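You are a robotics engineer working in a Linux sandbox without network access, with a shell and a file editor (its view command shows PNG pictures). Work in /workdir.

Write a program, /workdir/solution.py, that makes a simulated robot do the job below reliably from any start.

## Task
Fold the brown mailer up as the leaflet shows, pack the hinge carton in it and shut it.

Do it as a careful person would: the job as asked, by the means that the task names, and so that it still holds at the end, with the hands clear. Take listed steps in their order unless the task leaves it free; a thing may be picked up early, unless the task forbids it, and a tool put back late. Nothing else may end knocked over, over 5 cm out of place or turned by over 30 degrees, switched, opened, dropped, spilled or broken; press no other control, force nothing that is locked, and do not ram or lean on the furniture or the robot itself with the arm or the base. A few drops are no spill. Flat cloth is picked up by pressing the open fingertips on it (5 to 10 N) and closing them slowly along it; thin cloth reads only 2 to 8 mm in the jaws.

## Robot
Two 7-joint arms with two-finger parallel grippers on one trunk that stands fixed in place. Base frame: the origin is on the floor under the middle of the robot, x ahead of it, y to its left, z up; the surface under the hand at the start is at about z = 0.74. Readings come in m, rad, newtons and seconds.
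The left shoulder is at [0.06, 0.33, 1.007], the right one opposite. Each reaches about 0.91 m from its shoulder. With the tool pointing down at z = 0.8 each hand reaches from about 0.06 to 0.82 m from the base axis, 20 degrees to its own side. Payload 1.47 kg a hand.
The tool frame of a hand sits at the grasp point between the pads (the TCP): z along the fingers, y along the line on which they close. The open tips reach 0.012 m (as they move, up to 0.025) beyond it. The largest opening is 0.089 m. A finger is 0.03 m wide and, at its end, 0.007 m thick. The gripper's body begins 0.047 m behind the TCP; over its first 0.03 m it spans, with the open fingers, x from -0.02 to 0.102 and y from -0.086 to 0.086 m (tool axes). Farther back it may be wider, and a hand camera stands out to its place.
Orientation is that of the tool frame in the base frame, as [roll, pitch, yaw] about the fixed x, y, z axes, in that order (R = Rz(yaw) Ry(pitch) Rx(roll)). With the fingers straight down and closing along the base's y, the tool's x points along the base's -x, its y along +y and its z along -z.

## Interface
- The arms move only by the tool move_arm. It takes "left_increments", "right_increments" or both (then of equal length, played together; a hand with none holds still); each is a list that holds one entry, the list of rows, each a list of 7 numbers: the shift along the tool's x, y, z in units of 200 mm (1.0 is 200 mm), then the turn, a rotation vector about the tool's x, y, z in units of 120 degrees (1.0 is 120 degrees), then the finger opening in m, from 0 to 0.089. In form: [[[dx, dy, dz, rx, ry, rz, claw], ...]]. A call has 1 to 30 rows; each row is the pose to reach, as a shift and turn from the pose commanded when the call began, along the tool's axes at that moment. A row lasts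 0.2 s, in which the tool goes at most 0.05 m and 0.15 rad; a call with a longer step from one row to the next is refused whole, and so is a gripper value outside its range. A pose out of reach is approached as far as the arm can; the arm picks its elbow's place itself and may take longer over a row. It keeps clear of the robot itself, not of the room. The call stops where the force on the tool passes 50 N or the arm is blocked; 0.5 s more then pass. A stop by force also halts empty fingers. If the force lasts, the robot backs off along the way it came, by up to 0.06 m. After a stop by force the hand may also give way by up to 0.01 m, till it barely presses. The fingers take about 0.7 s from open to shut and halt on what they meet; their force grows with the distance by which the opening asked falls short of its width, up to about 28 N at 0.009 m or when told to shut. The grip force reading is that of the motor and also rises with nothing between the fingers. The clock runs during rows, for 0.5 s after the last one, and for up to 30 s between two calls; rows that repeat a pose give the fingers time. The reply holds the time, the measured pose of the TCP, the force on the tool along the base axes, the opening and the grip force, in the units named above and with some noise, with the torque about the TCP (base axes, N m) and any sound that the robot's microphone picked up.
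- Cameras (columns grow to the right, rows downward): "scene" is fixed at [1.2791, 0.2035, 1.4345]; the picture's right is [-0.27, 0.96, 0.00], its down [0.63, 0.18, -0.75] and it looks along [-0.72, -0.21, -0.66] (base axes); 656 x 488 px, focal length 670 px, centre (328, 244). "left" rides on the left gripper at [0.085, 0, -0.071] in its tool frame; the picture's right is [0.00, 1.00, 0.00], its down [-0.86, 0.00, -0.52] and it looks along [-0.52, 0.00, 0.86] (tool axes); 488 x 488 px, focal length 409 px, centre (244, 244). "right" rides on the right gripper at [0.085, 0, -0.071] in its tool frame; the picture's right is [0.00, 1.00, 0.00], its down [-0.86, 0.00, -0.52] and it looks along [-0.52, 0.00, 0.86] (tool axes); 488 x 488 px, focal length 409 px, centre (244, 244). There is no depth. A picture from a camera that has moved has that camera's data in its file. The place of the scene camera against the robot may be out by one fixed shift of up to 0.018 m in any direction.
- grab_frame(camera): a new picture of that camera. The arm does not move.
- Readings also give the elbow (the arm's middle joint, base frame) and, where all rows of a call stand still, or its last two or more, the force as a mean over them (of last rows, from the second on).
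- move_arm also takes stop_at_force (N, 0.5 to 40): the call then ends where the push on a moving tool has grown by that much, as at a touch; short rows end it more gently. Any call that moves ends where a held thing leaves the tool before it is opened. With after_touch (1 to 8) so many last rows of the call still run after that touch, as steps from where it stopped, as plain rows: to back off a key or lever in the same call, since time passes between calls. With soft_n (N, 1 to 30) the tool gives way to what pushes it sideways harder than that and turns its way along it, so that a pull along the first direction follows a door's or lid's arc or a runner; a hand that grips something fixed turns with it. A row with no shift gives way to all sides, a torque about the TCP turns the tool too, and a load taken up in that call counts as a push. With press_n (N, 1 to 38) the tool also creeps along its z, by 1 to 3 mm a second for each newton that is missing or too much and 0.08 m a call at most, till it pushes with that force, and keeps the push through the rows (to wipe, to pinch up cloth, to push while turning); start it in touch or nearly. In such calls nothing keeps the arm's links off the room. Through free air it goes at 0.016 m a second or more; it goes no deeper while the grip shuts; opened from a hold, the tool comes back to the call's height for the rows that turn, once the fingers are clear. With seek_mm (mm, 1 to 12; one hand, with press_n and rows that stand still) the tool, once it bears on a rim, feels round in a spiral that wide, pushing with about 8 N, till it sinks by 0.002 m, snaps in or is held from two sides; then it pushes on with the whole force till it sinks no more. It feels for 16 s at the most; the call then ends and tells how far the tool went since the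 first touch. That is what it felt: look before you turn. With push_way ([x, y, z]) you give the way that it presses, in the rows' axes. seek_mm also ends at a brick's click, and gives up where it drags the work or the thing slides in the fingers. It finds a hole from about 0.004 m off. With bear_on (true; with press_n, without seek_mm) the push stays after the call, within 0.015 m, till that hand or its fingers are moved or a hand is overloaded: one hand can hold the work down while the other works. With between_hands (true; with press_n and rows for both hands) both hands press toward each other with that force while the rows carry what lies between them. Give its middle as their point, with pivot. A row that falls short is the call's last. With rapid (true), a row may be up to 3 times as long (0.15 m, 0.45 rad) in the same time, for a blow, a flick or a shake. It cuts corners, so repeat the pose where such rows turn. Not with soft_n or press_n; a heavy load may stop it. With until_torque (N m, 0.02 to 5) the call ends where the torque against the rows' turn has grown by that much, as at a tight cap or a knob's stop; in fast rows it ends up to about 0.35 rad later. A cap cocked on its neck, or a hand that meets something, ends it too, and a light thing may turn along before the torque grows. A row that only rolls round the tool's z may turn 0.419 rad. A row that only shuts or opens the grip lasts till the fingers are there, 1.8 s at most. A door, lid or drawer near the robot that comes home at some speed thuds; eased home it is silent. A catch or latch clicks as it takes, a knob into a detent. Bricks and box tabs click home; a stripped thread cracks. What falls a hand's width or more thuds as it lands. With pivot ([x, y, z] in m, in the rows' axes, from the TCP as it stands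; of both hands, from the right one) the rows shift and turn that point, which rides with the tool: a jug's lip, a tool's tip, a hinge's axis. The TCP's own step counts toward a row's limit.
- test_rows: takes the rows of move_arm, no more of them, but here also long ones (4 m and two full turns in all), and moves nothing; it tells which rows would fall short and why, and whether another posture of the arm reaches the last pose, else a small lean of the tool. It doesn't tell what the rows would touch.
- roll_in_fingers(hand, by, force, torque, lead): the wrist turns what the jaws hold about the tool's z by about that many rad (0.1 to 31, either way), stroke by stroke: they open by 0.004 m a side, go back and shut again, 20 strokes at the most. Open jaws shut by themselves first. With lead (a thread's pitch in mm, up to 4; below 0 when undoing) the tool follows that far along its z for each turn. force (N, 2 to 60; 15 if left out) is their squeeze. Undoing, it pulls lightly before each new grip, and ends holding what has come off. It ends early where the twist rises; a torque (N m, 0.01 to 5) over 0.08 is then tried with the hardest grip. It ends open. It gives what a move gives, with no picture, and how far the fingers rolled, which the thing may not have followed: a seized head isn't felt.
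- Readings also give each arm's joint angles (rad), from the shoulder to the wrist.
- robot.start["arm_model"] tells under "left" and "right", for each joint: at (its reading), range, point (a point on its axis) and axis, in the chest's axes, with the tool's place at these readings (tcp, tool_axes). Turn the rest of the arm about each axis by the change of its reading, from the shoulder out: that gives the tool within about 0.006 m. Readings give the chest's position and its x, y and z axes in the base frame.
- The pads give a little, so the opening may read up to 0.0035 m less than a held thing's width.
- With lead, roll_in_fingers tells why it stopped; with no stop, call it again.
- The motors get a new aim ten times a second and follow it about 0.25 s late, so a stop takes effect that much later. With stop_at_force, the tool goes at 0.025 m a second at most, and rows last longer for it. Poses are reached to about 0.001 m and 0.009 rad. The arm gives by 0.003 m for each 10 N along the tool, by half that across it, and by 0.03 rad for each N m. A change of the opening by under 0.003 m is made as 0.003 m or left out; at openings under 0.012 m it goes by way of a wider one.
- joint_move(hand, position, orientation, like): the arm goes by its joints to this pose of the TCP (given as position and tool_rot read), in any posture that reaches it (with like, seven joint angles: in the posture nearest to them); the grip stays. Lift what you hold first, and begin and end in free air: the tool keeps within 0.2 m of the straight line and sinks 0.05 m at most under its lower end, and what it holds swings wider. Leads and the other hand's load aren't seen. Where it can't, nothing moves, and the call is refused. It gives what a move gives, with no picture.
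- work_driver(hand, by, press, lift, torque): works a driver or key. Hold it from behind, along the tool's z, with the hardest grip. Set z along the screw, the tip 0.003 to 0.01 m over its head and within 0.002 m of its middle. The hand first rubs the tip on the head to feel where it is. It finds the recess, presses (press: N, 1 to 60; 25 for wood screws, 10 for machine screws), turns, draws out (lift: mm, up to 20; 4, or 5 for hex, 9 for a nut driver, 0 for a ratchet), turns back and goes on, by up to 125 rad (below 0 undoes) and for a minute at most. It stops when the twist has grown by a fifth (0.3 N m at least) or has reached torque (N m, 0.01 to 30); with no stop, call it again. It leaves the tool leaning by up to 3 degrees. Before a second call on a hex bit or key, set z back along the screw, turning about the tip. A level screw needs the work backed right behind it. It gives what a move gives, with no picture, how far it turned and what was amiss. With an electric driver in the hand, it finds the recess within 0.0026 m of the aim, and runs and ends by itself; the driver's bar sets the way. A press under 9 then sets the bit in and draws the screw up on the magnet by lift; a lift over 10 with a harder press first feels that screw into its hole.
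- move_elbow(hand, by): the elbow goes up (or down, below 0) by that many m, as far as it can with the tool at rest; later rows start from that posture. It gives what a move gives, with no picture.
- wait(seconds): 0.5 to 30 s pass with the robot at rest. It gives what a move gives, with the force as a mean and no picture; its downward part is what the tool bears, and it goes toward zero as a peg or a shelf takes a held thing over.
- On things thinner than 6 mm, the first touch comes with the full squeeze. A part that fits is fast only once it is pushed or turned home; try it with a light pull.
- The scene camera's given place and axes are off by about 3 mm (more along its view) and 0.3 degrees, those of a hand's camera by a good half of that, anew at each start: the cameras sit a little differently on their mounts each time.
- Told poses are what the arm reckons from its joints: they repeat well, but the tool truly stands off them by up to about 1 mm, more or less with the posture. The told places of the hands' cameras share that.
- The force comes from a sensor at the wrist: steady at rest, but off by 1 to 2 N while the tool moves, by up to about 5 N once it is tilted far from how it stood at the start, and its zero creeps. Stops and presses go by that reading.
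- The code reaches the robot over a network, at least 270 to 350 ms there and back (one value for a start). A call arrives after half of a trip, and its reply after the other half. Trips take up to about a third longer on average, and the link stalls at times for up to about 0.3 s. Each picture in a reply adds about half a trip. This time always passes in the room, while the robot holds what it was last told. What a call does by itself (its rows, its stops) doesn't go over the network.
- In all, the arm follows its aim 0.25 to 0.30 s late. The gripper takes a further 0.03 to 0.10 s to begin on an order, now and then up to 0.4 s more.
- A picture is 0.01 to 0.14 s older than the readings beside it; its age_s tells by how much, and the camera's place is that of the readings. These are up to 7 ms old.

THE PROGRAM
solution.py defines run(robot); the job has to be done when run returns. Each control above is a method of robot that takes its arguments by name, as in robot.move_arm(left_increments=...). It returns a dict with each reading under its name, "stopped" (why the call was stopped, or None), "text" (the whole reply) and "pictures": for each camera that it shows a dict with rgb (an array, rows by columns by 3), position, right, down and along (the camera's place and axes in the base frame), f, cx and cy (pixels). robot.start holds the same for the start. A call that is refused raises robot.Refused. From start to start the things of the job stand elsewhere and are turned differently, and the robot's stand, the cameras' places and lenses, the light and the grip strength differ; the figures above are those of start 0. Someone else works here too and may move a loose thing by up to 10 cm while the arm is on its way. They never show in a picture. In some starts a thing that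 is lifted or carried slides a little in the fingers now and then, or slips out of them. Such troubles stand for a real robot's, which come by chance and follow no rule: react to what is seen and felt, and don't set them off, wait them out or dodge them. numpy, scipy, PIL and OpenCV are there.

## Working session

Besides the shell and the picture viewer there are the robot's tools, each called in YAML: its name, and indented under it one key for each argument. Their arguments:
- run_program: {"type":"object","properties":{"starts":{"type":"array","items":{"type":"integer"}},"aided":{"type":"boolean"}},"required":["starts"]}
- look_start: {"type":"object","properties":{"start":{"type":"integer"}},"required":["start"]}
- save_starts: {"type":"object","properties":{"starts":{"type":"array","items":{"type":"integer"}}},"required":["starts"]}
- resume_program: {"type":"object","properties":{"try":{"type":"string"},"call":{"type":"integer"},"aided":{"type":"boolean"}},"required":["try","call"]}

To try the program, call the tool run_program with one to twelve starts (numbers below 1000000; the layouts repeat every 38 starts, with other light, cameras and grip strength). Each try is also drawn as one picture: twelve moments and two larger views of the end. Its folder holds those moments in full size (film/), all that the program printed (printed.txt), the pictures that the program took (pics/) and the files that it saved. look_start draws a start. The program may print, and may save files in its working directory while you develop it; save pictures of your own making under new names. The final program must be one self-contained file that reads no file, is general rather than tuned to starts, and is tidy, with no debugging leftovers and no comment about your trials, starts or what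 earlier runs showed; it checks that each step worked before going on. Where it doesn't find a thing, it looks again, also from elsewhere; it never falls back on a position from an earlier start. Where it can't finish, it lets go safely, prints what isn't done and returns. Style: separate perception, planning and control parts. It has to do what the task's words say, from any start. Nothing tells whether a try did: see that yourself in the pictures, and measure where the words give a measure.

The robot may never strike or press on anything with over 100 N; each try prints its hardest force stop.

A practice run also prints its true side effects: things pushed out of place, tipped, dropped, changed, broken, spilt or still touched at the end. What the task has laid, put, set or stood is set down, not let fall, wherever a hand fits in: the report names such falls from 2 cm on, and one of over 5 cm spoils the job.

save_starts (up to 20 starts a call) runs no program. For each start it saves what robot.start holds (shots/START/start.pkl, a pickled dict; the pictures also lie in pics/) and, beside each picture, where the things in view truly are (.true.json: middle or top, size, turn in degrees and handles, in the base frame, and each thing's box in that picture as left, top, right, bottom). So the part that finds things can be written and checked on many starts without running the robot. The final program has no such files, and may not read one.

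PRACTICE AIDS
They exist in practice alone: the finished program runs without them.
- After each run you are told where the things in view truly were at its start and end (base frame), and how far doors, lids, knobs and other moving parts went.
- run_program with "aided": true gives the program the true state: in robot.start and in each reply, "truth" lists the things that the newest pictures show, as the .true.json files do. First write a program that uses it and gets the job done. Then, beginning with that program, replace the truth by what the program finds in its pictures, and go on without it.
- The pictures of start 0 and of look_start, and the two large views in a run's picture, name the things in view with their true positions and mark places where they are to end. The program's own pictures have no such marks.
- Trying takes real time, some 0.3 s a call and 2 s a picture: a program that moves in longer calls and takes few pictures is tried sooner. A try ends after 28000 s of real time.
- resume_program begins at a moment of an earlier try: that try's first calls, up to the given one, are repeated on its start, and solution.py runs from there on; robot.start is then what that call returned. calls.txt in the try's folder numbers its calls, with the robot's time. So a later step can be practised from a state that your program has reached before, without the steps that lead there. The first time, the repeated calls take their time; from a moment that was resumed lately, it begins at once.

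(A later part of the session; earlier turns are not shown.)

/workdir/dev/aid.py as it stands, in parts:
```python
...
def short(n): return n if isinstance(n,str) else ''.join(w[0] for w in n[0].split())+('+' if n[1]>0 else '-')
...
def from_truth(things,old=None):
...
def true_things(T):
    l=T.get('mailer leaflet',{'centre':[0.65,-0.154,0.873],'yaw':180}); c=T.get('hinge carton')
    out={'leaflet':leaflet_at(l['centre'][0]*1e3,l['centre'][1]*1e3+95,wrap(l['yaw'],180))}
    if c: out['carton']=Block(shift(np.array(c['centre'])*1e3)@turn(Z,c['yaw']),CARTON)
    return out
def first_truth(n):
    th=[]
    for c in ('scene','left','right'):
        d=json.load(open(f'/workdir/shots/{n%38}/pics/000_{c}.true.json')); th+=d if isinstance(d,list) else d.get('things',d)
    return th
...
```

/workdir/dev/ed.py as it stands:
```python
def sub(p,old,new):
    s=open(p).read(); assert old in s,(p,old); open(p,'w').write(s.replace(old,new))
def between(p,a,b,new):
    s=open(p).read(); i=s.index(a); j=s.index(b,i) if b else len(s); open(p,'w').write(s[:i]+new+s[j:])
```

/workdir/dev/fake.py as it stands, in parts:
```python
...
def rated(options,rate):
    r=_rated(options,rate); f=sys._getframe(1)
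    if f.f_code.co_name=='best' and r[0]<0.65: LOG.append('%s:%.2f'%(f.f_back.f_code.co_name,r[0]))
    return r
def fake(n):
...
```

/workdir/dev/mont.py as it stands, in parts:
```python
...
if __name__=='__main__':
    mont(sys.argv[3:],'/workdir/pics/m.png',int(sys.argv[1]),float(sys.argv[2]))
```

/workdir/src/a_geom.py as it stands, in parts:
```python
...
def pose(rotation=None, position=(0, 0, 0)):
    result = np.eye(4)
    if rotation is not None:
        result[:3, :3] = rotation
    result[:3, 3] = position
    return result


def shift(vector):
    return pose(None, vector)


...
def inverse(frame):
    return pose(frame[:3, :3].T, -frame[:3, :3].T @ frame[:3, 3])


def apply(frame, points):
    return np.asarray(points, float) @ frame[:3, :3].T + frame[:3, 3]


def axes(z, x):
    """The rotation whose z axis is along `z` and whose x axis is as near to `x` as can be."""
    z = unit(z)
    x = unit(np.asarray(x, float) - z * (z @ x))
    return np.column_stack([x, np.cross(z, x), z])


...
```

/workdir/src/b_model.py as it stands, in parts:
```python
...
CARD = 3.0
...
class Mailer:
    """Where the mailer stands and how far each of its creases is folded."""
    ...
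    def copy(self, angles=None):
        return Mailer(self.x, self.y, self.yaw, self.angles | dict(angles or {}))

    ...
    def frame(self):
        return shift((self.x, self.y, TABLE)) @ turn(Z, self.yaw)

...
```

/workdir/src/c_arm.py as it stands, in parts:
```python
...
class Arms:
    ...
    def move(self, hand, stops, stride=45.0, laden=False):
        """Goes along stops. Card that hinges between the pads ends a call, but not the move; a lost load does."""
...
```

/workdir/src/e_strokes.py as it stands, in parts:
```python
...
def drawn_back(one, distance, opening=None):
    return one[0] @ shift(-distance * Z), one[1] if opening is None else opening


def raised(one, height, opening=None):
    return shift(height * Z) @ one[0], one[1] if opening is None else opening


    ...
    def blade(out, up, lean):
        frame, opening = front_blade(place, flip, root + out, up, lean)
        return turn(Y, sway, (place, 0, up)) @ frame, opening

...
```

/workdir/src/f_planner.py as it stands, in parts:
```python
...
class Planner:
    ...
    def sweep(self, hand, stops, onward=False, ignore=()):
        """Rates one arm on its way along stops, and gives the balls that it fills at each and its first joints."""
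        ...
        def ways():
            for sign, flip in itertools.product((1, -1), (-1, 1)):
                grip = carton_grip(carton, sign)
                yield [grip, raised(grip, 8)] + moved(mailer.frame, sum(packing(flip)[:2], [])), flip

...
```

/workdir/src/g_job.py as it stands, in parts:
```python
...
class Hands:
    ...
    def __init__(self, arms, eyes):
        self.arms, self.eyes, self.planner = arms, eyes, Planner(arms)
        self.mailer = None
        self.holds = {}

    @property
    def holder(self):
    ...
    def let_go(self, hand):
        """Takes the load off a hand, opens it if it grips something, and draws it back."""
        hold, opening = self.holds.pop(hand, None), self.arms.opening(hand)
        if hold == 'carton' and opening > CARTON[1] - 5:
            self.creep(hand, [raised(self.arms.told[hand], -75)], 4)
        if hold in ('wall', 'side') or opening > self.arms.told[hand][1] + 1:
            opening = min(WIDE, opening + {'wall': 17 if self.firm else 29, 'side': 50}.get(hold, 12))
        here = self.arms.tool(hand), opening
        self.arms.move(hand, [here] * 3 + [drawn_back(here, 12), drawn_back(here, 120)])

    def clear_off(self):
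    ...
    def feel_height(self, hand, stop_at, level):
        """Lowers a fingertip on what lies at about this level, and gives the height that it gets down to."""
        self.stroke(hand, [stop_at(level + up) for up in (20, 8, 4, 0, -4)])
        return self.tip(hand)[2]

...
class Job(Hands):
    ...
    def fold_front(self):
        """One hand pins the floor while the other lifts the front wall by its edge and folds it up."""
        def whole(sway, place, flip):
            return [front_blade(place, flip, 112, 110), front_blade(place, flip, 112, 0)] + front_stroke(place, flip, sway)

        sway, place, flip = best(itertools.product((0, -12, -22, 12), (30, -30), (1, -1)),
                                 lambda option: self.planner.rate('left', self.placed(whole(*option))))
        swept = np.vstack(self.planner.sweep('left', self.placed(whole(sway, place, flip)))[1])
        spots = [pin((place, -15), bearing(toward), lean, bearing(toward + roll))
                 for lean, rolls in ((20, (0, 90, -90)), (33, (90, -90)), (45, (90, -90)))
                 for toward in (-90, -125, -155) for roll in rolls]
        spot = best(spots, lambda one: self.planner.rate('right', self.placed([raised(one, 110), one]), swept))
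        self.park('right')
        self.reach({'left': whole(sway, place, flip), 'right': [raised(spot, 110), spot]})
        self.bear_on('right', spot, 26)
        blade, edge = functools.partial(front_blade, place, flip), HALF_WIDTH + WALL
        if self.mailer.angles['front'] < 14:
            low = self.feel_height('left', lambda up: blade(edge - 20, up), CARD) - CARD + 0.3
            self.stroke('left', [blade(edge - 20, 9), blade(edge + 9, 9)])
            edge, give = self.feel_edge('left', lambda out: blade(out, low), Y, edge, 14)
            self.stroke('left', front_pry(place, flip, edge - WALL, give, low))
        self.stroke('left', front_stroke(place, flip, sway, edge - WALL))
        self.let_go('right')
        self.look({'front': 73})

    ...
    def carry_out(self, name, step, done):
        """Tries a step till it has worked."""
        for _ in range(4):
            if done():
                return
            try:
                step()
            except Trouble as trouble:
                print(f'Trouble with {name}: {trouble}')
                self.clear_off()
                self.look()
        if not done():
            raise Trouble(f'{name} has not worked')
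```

View /workdir/runs/045_start18/film.png

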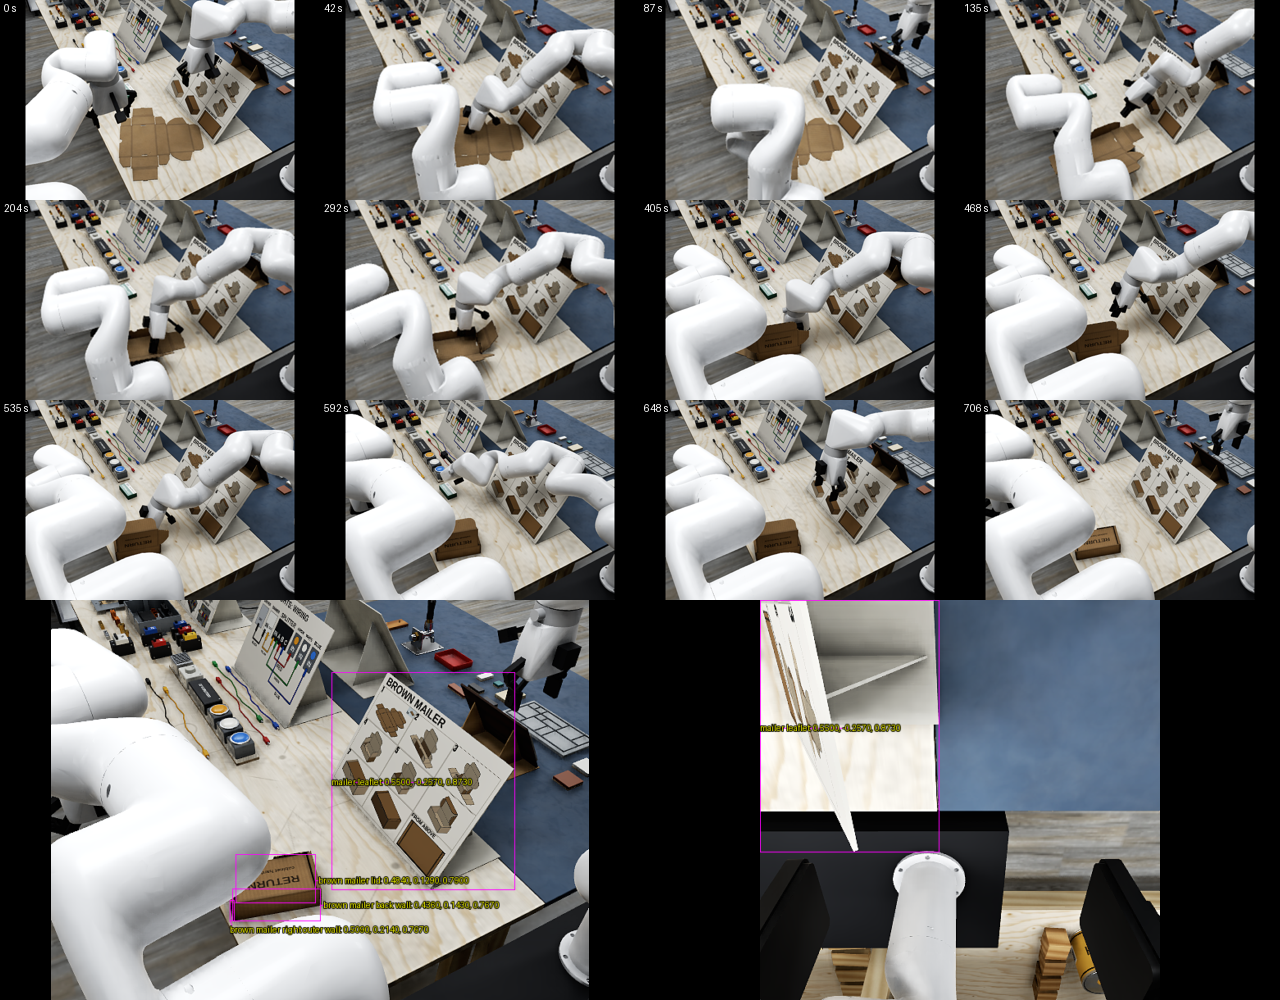

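```bash
cd /workdir && python - <<'EOF'
import sys; sys.path.insert(0,'dev')
from ed import *
sub('src/g_job.py',"""        self.arms.move(hand, [here] * 3 + [drawn_back(here, 12), drawn_back(here, 120)])
""","""        ways = [[drawn_back(here, 12), raised(drawn_back(here, back), 120 - back)] for back in (120, 55, 15)]
        way = rated(ways[::-1] if hold in ('press', 'stop') else ways, lambda stops: self.planner.sweep(hand, stops, True, ('carton',))[0])[1]
        self.arms.move(hand, [here] * 3 + (way or ways[1]))
""")
sub('src/g_job.py',"low = self.feel_height('left', lambda up: blade(edge - 20, up), CARD) - CARD + 0.3","low = self.feel_height('left', lambda up: blade(edge - 20, up), CARD) - CARD - 1.2 - 0.6 * self.attempt")
sub('src/g_job.py',"""        self.holds = {}
""","""        self.holds = {}
        self.attempt = 0
""")
sub('src/g_job.py',"""        for _ in range(4):
            if done():""","""        for self.attempt in range(4):
            if done():""")
EOF
cat > dev/lk.py <<'EOF'
import sys; sys.path.insert(0,'/workdir')
_n=__name__; __name__='lk'
exec(open('/workdir/dev/fake.py').read())
def load(f):
    d=pickle.load(open(f,'rb'))
    for p in d['pics'].values(): p['rgb']=cv2.imdecode(p['rgb'],1)
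    return d
def looks(run): return sorted(glob.glob('/workdir/runs/%s/look*.pkl'%run),key=lambda f:int(re.findall(r'\d+',f)[-1]))
EOF
cat > /tmp/a.py <<'EOF'
exec(open('/workdir/dev/lk.py').read())
rows={}
for s in (0,15,1,31,33,18):
    seen={}
    for f in looks('045_start%d'%s):
        d=pickle.load(open(f,'rb'))
        if 'expected' not in d: continue
        e=Mailer(*d['expected']); b=Mailer(*d['before']); m=from_truth(d['truth'],e)
        ch=tuple(short(k) for k in e.angles if e.angles[k]!=b.angles[k])
        key=(int(d['tag'].split()[0]),d['held']); seen[key]=(m,f,ch)
    for k,v in seen.items(): rows.setdefault(k,[]).append(v)
for k in sorted(rows):
    ms=[v[0] for v in rows[k]]
    print(k,rows[k][0][1][-6:-4],len(ms),' '.join('%s=%.0f..%.0f'%(short(n),min(m.angles[n] for m in ms),max(m.angles[n] for m in ms)) for n in ms[0].angles if max(abs(m.angles[n]) for m in ms)>2.5 and max(abs(m.angles[n]-89.5) for m in ms)>3), 'tilt',max(m.tilt or 0 for m in ms))
EOF
python /tmp/a.py
```

```text
(0, False) 02 6 front=70..72 tilt 0
(1, False) 03 6 front=70..72 tilt 0
(1, True) 05 6 back=27..28 tilt 0
(2, False) 06 6 front=70..72 back=64..64 tilt 0
(2, True) 08 2 back=28..28 tilt 0
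(3, True) 08 6 back=50..54 tilt 1
(4, True) 09 6 back=52..54 tilt 1
(5, True) 10 6 back=52..54 o+=41..43 t+=12..13 tilt 1
(6, True) 11 6 back=46..48 o+=41..42 t+=12..13 tilt 1
(7, True) 12 6 back=49..51 o+=41..42 t+=12..13 fe-=89..93 tilt 1
(8, True) 13 6 back=50..53 o+=40..42 t+=12..13 fe-=89..93 o-=40..46 t-=1..9 i-=-7..1 tilt 1
(9, False) 14 6 o+=40..42 t+=12..13 fe-=88..93 be-=88..93 o-=40..46 t-=1..9 i-=-8..6 tilt 0
(10, False) 15 6 back=86..88 t+=73..83 i+=98..107 fe-=86..93 be-=86..91 o-=40..46 t-=1..9 i-=-8..6 tilt 0
(11, False) 16 6 t-=71..80 i-=101..109 tilt 0
(12, False) 17 6 t-=91..93 i-=86..88 tilt 0
(13, False) 18 6 t-=91..93 i-=86..88 tilt 0
(13, True) 19 6 tuck=52..56 t-=91..93 i-=86..88 tilt 0
(14, True) 20 6 tuck=52..56 w-=94..95 t-=91..93 i-=86..88 tilt 0
(15, True) 21 6 tuck=52..56 w+=93..95 w-=93..95 t-=91..93 tilt 0
(16, False) 29 6 tuck=47..51 w+=93..95 w-=93..95 t-=91..93 tilt 0
(17, False) 32 6 w+=93..95 w-=93..95 t-=91..93 tilt 0
```

```bash
cd /workdir && cat > dev/v1.py <<'EOF'
exec(open('/workdir/dev/lk.py').read())
from PIL import Image
run=sys.argv[1]; ims=[]
for k in sys.argv[2:]:
    d=load('/workdir/runs/%s/look%02d.pkl'%(run,int(k))); row=[]
    for c in ('scene','left','right'):
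        im=d['pics'][c]['rgb'].copy(); cv2.putText(im,'%s %s %s'%(k,c,d['tag']),(5,15),0,0.5,(255,0,255),1); row.append(im)
    ims.append(np.hstack(row))
im=np.vstack(ims); Image.fromarray(im).resize((int(im.shape[1]*.8),int(im.shape[0]*.8)),Image.LANCZOS).save('/workdir/pics/m.png')
EOF
python dev/v1.py 045_start0 1 2 6 8; ls runs/045_start0/look* | wc -l
```

```text
33
```

View /workdir/pics/m.png

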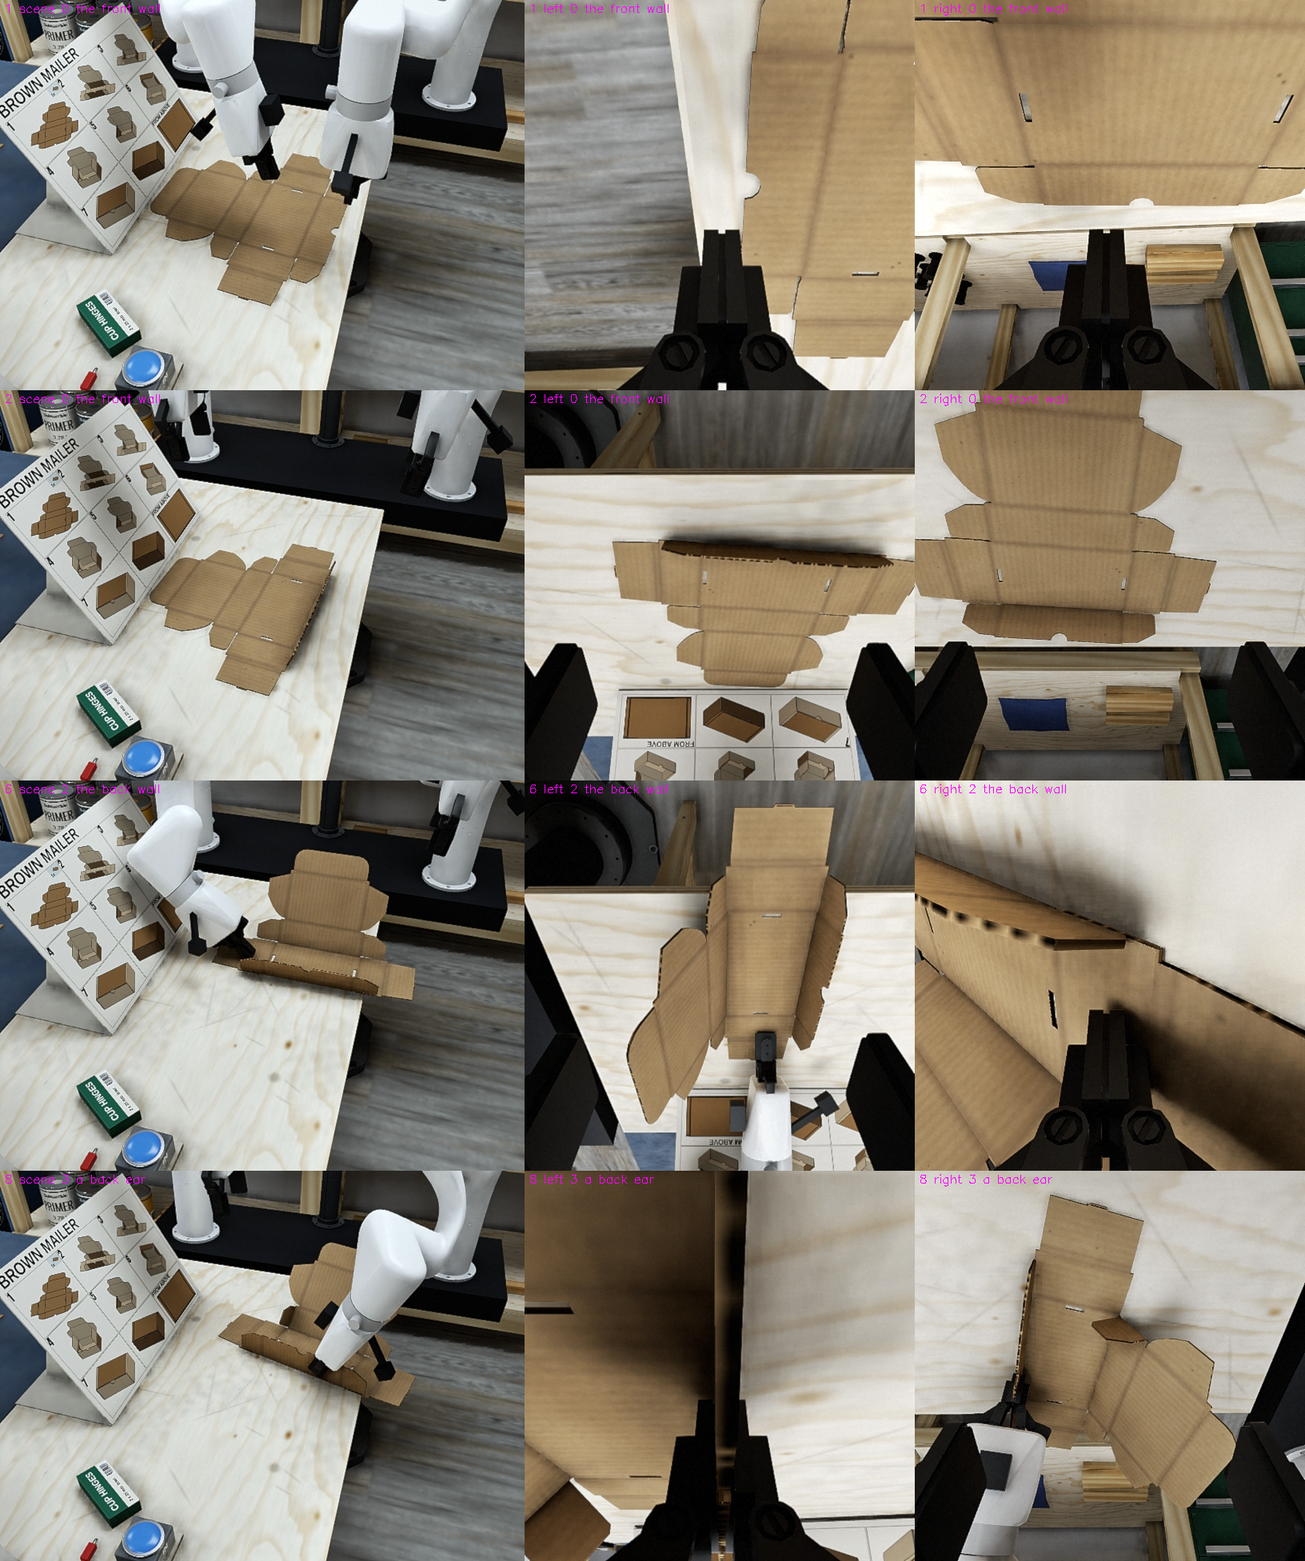

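```bash
cd /workdir && python dev/v1.py 045_start1 13 17 21 25; grep -n "see\|carton" runs/045_start1/log.txt | tail -22 | cut -c1-120
```

```text
116:  see13 t=321 off 0.0 0.1 0.1 tilt 1 front=89 o+=41 t+=13 (480 232 -90)
128:  see14 t=352 off 0.0 0.2 -0.1 tilt 1 front=89 back=47 be-=89 (480 232 -90)
134:  see15 t=371 off 1.0 0.3 -0.1 tilt 1 front=89 fe-=93 (480 231 -90)
145:  see16 t=401 off -0.0 0.0 -0.1 tilt 1 front=89 o-=44 t-=1 (480 231 -90)
153:  see17 t=419 off 0.0 0.0 0.0 tilt 0 front=90 back=87 (480 231 -90)
169:  see18 t=458 off 0.0 1.0 0.0 tilt 0 front=90 back=88 (481 231 -90)
186:  see19 t=501 off 0.0 1.0 0.0 tilt 0 o+=89 t+=89 i+=90 t-=74 i-=106 (482 231 -90)
192:  see20 t=514 off -1.0 0.0 0.0 tilt 0 o-=89 t-=93 i-=86 (482 232 -90)
195:  see21 t=519 off 0.0 0.0 0.0 tilt 0  (482 232 -90)
204:  see22 t=556 off 1.0 -0.2 -0.1 tilt 0 front=90 tuck=52 (482 231 -90)
211:  see23 t=584 off -0.0 -0.2 -0.1 tilt 0 front=90 w-=94 (482 231 -90)
223:  see24 t=624 off -1.0 0.1 0.1 tilt 0 front=90 w+=95 (482 232 -90)
224:-- 16 the packing of the carton t=624
226:  carton (array([809.,  33., 753.]), 6)
228:  carton (array([809.,  33., 753.]), 6)
233:  carton (array([731., 133., 753.]), 7)
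235:  carton (array([731., 133., 753.]), 7)
241:  see29 t=674 off 0.0 0.0 0.0 tilt 0  (482 232 -90)
246:  see30 t=688 off 1.0 -2.0 -1.0 tilt 0  (480 231 -91)
247:  carton (array([480., 231., 756.]), 89)
251:  see32 t=707 off 0.0 0.0 0.0 tilt 0  (480 231 -91)
260:  see33 t=739 off -0.1 5.0 0.0 tilt 0 lid=91 tuck=88 (485 231 -91)
```

View /workdir/pics/m.png

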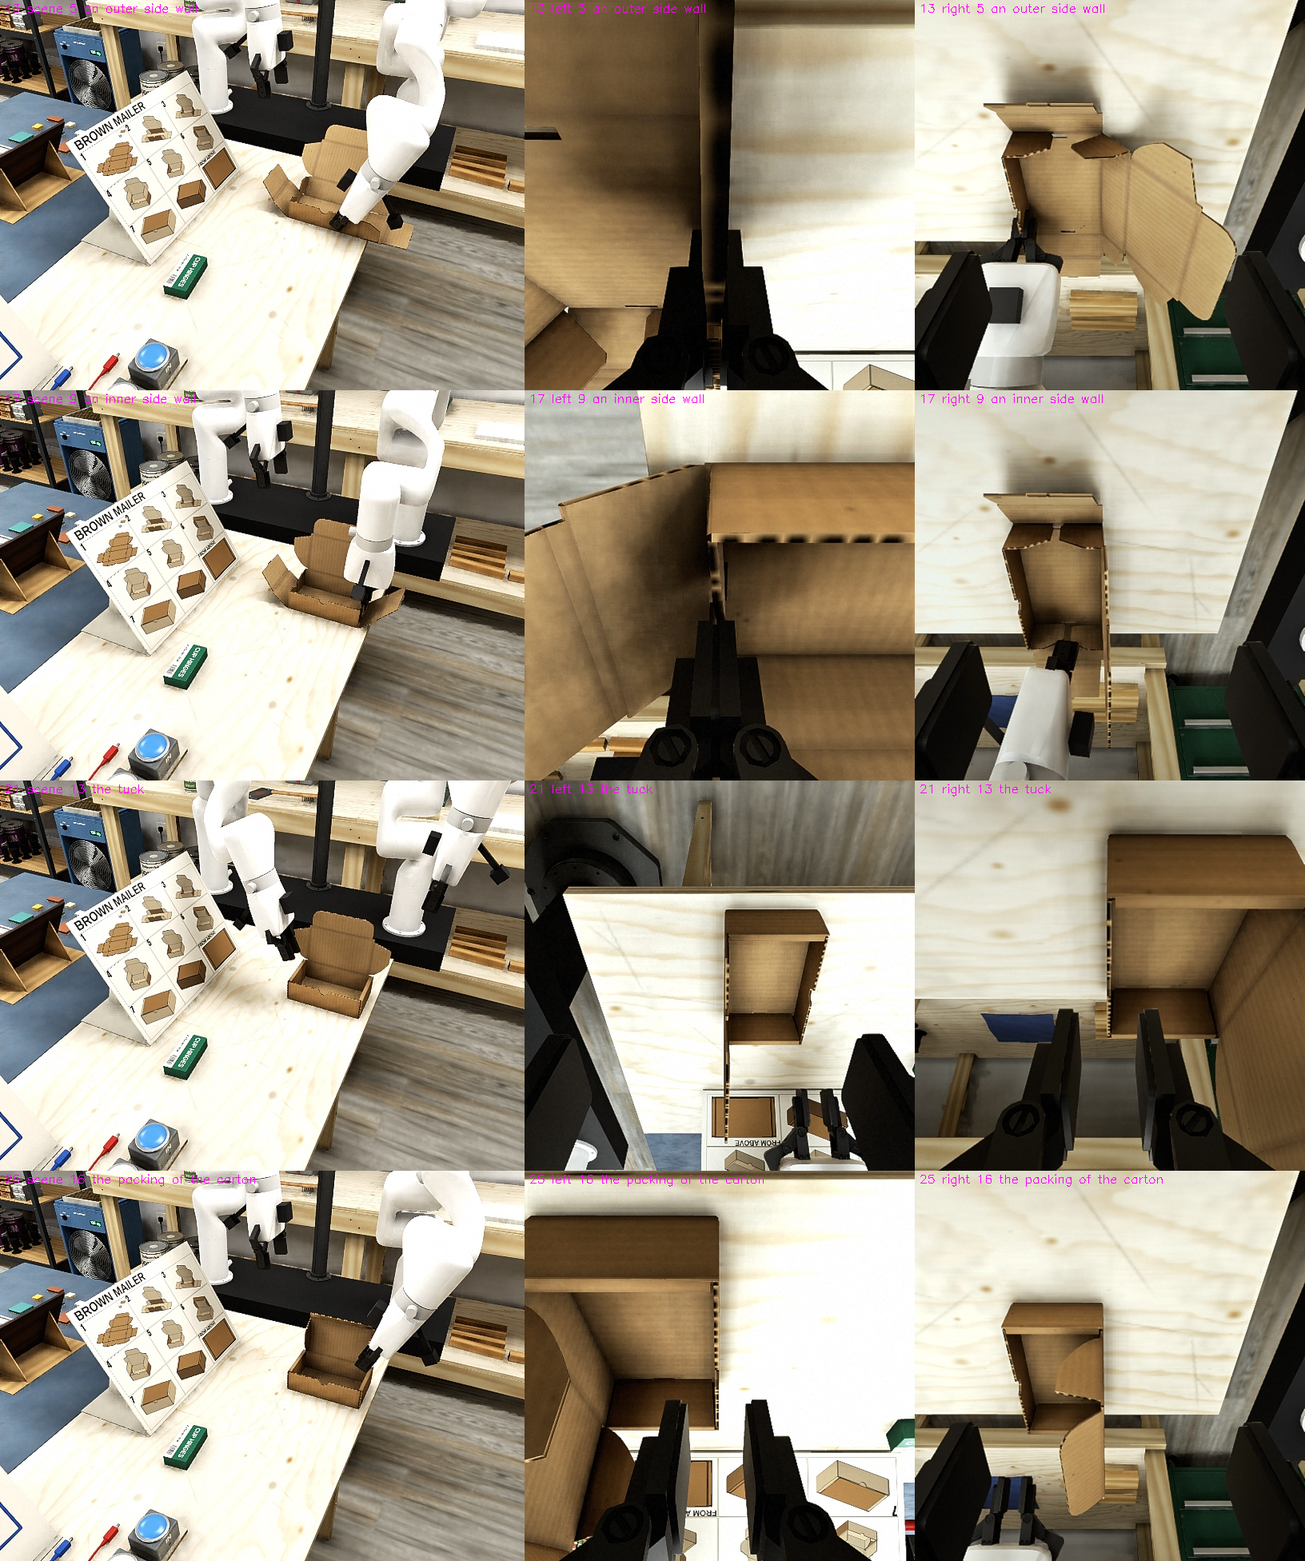

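```bash
cd /workdir && cat > /tmp/a.py <<'EOF'
exec(open('/workdir/dev/lk.py').read())
from PIL import Image
out=[]
def rect(p,F,us,vs):
    C=pose(axes(p['along'],p['right']),1000*np.array(p['position'])); U,V=np.meshgrid(us,vs)
    L=apply(inverse(C)@F,np.stack([U,V,0*U],-1)); px=(np.array([p['cx'],p['cy']])-.5+p['f']*L[...,:2]/L[...,2:]).astype(np.float32)
    return cv2.remap(p['rgb'],px[...,0],px[...,1],1)
for run,k,c in (('045_start0',0,'scene'),('045_start31',0,'scene'),('045_start18',0,'scene'),('045_start0',2,'left')):
    d=load('/workdir/runs/%s/look%02d.pkl'%(run,k)); T=from_truth(first_truth(int(run[9:]))).T; L=true_things(T)['leaflet']
    F=L.frame@shift(-156*Z)@pose(np.array([[-1,0,0],[0,0,1],[0,1,0]]))
    im=rect(d['pics'][c],F,np.arange(-230,230,.75),np.arange(330,-20,-.75)); out.append(im)
Image.fromarray(np.vstack([np.hstack(out[:2]),np.hstack(out[2:])])).save('/workdir/pics/m.png'); print(out[0].shape)
EOF
python /tmp/a.py
```

```text
(467, 614, 3)
```

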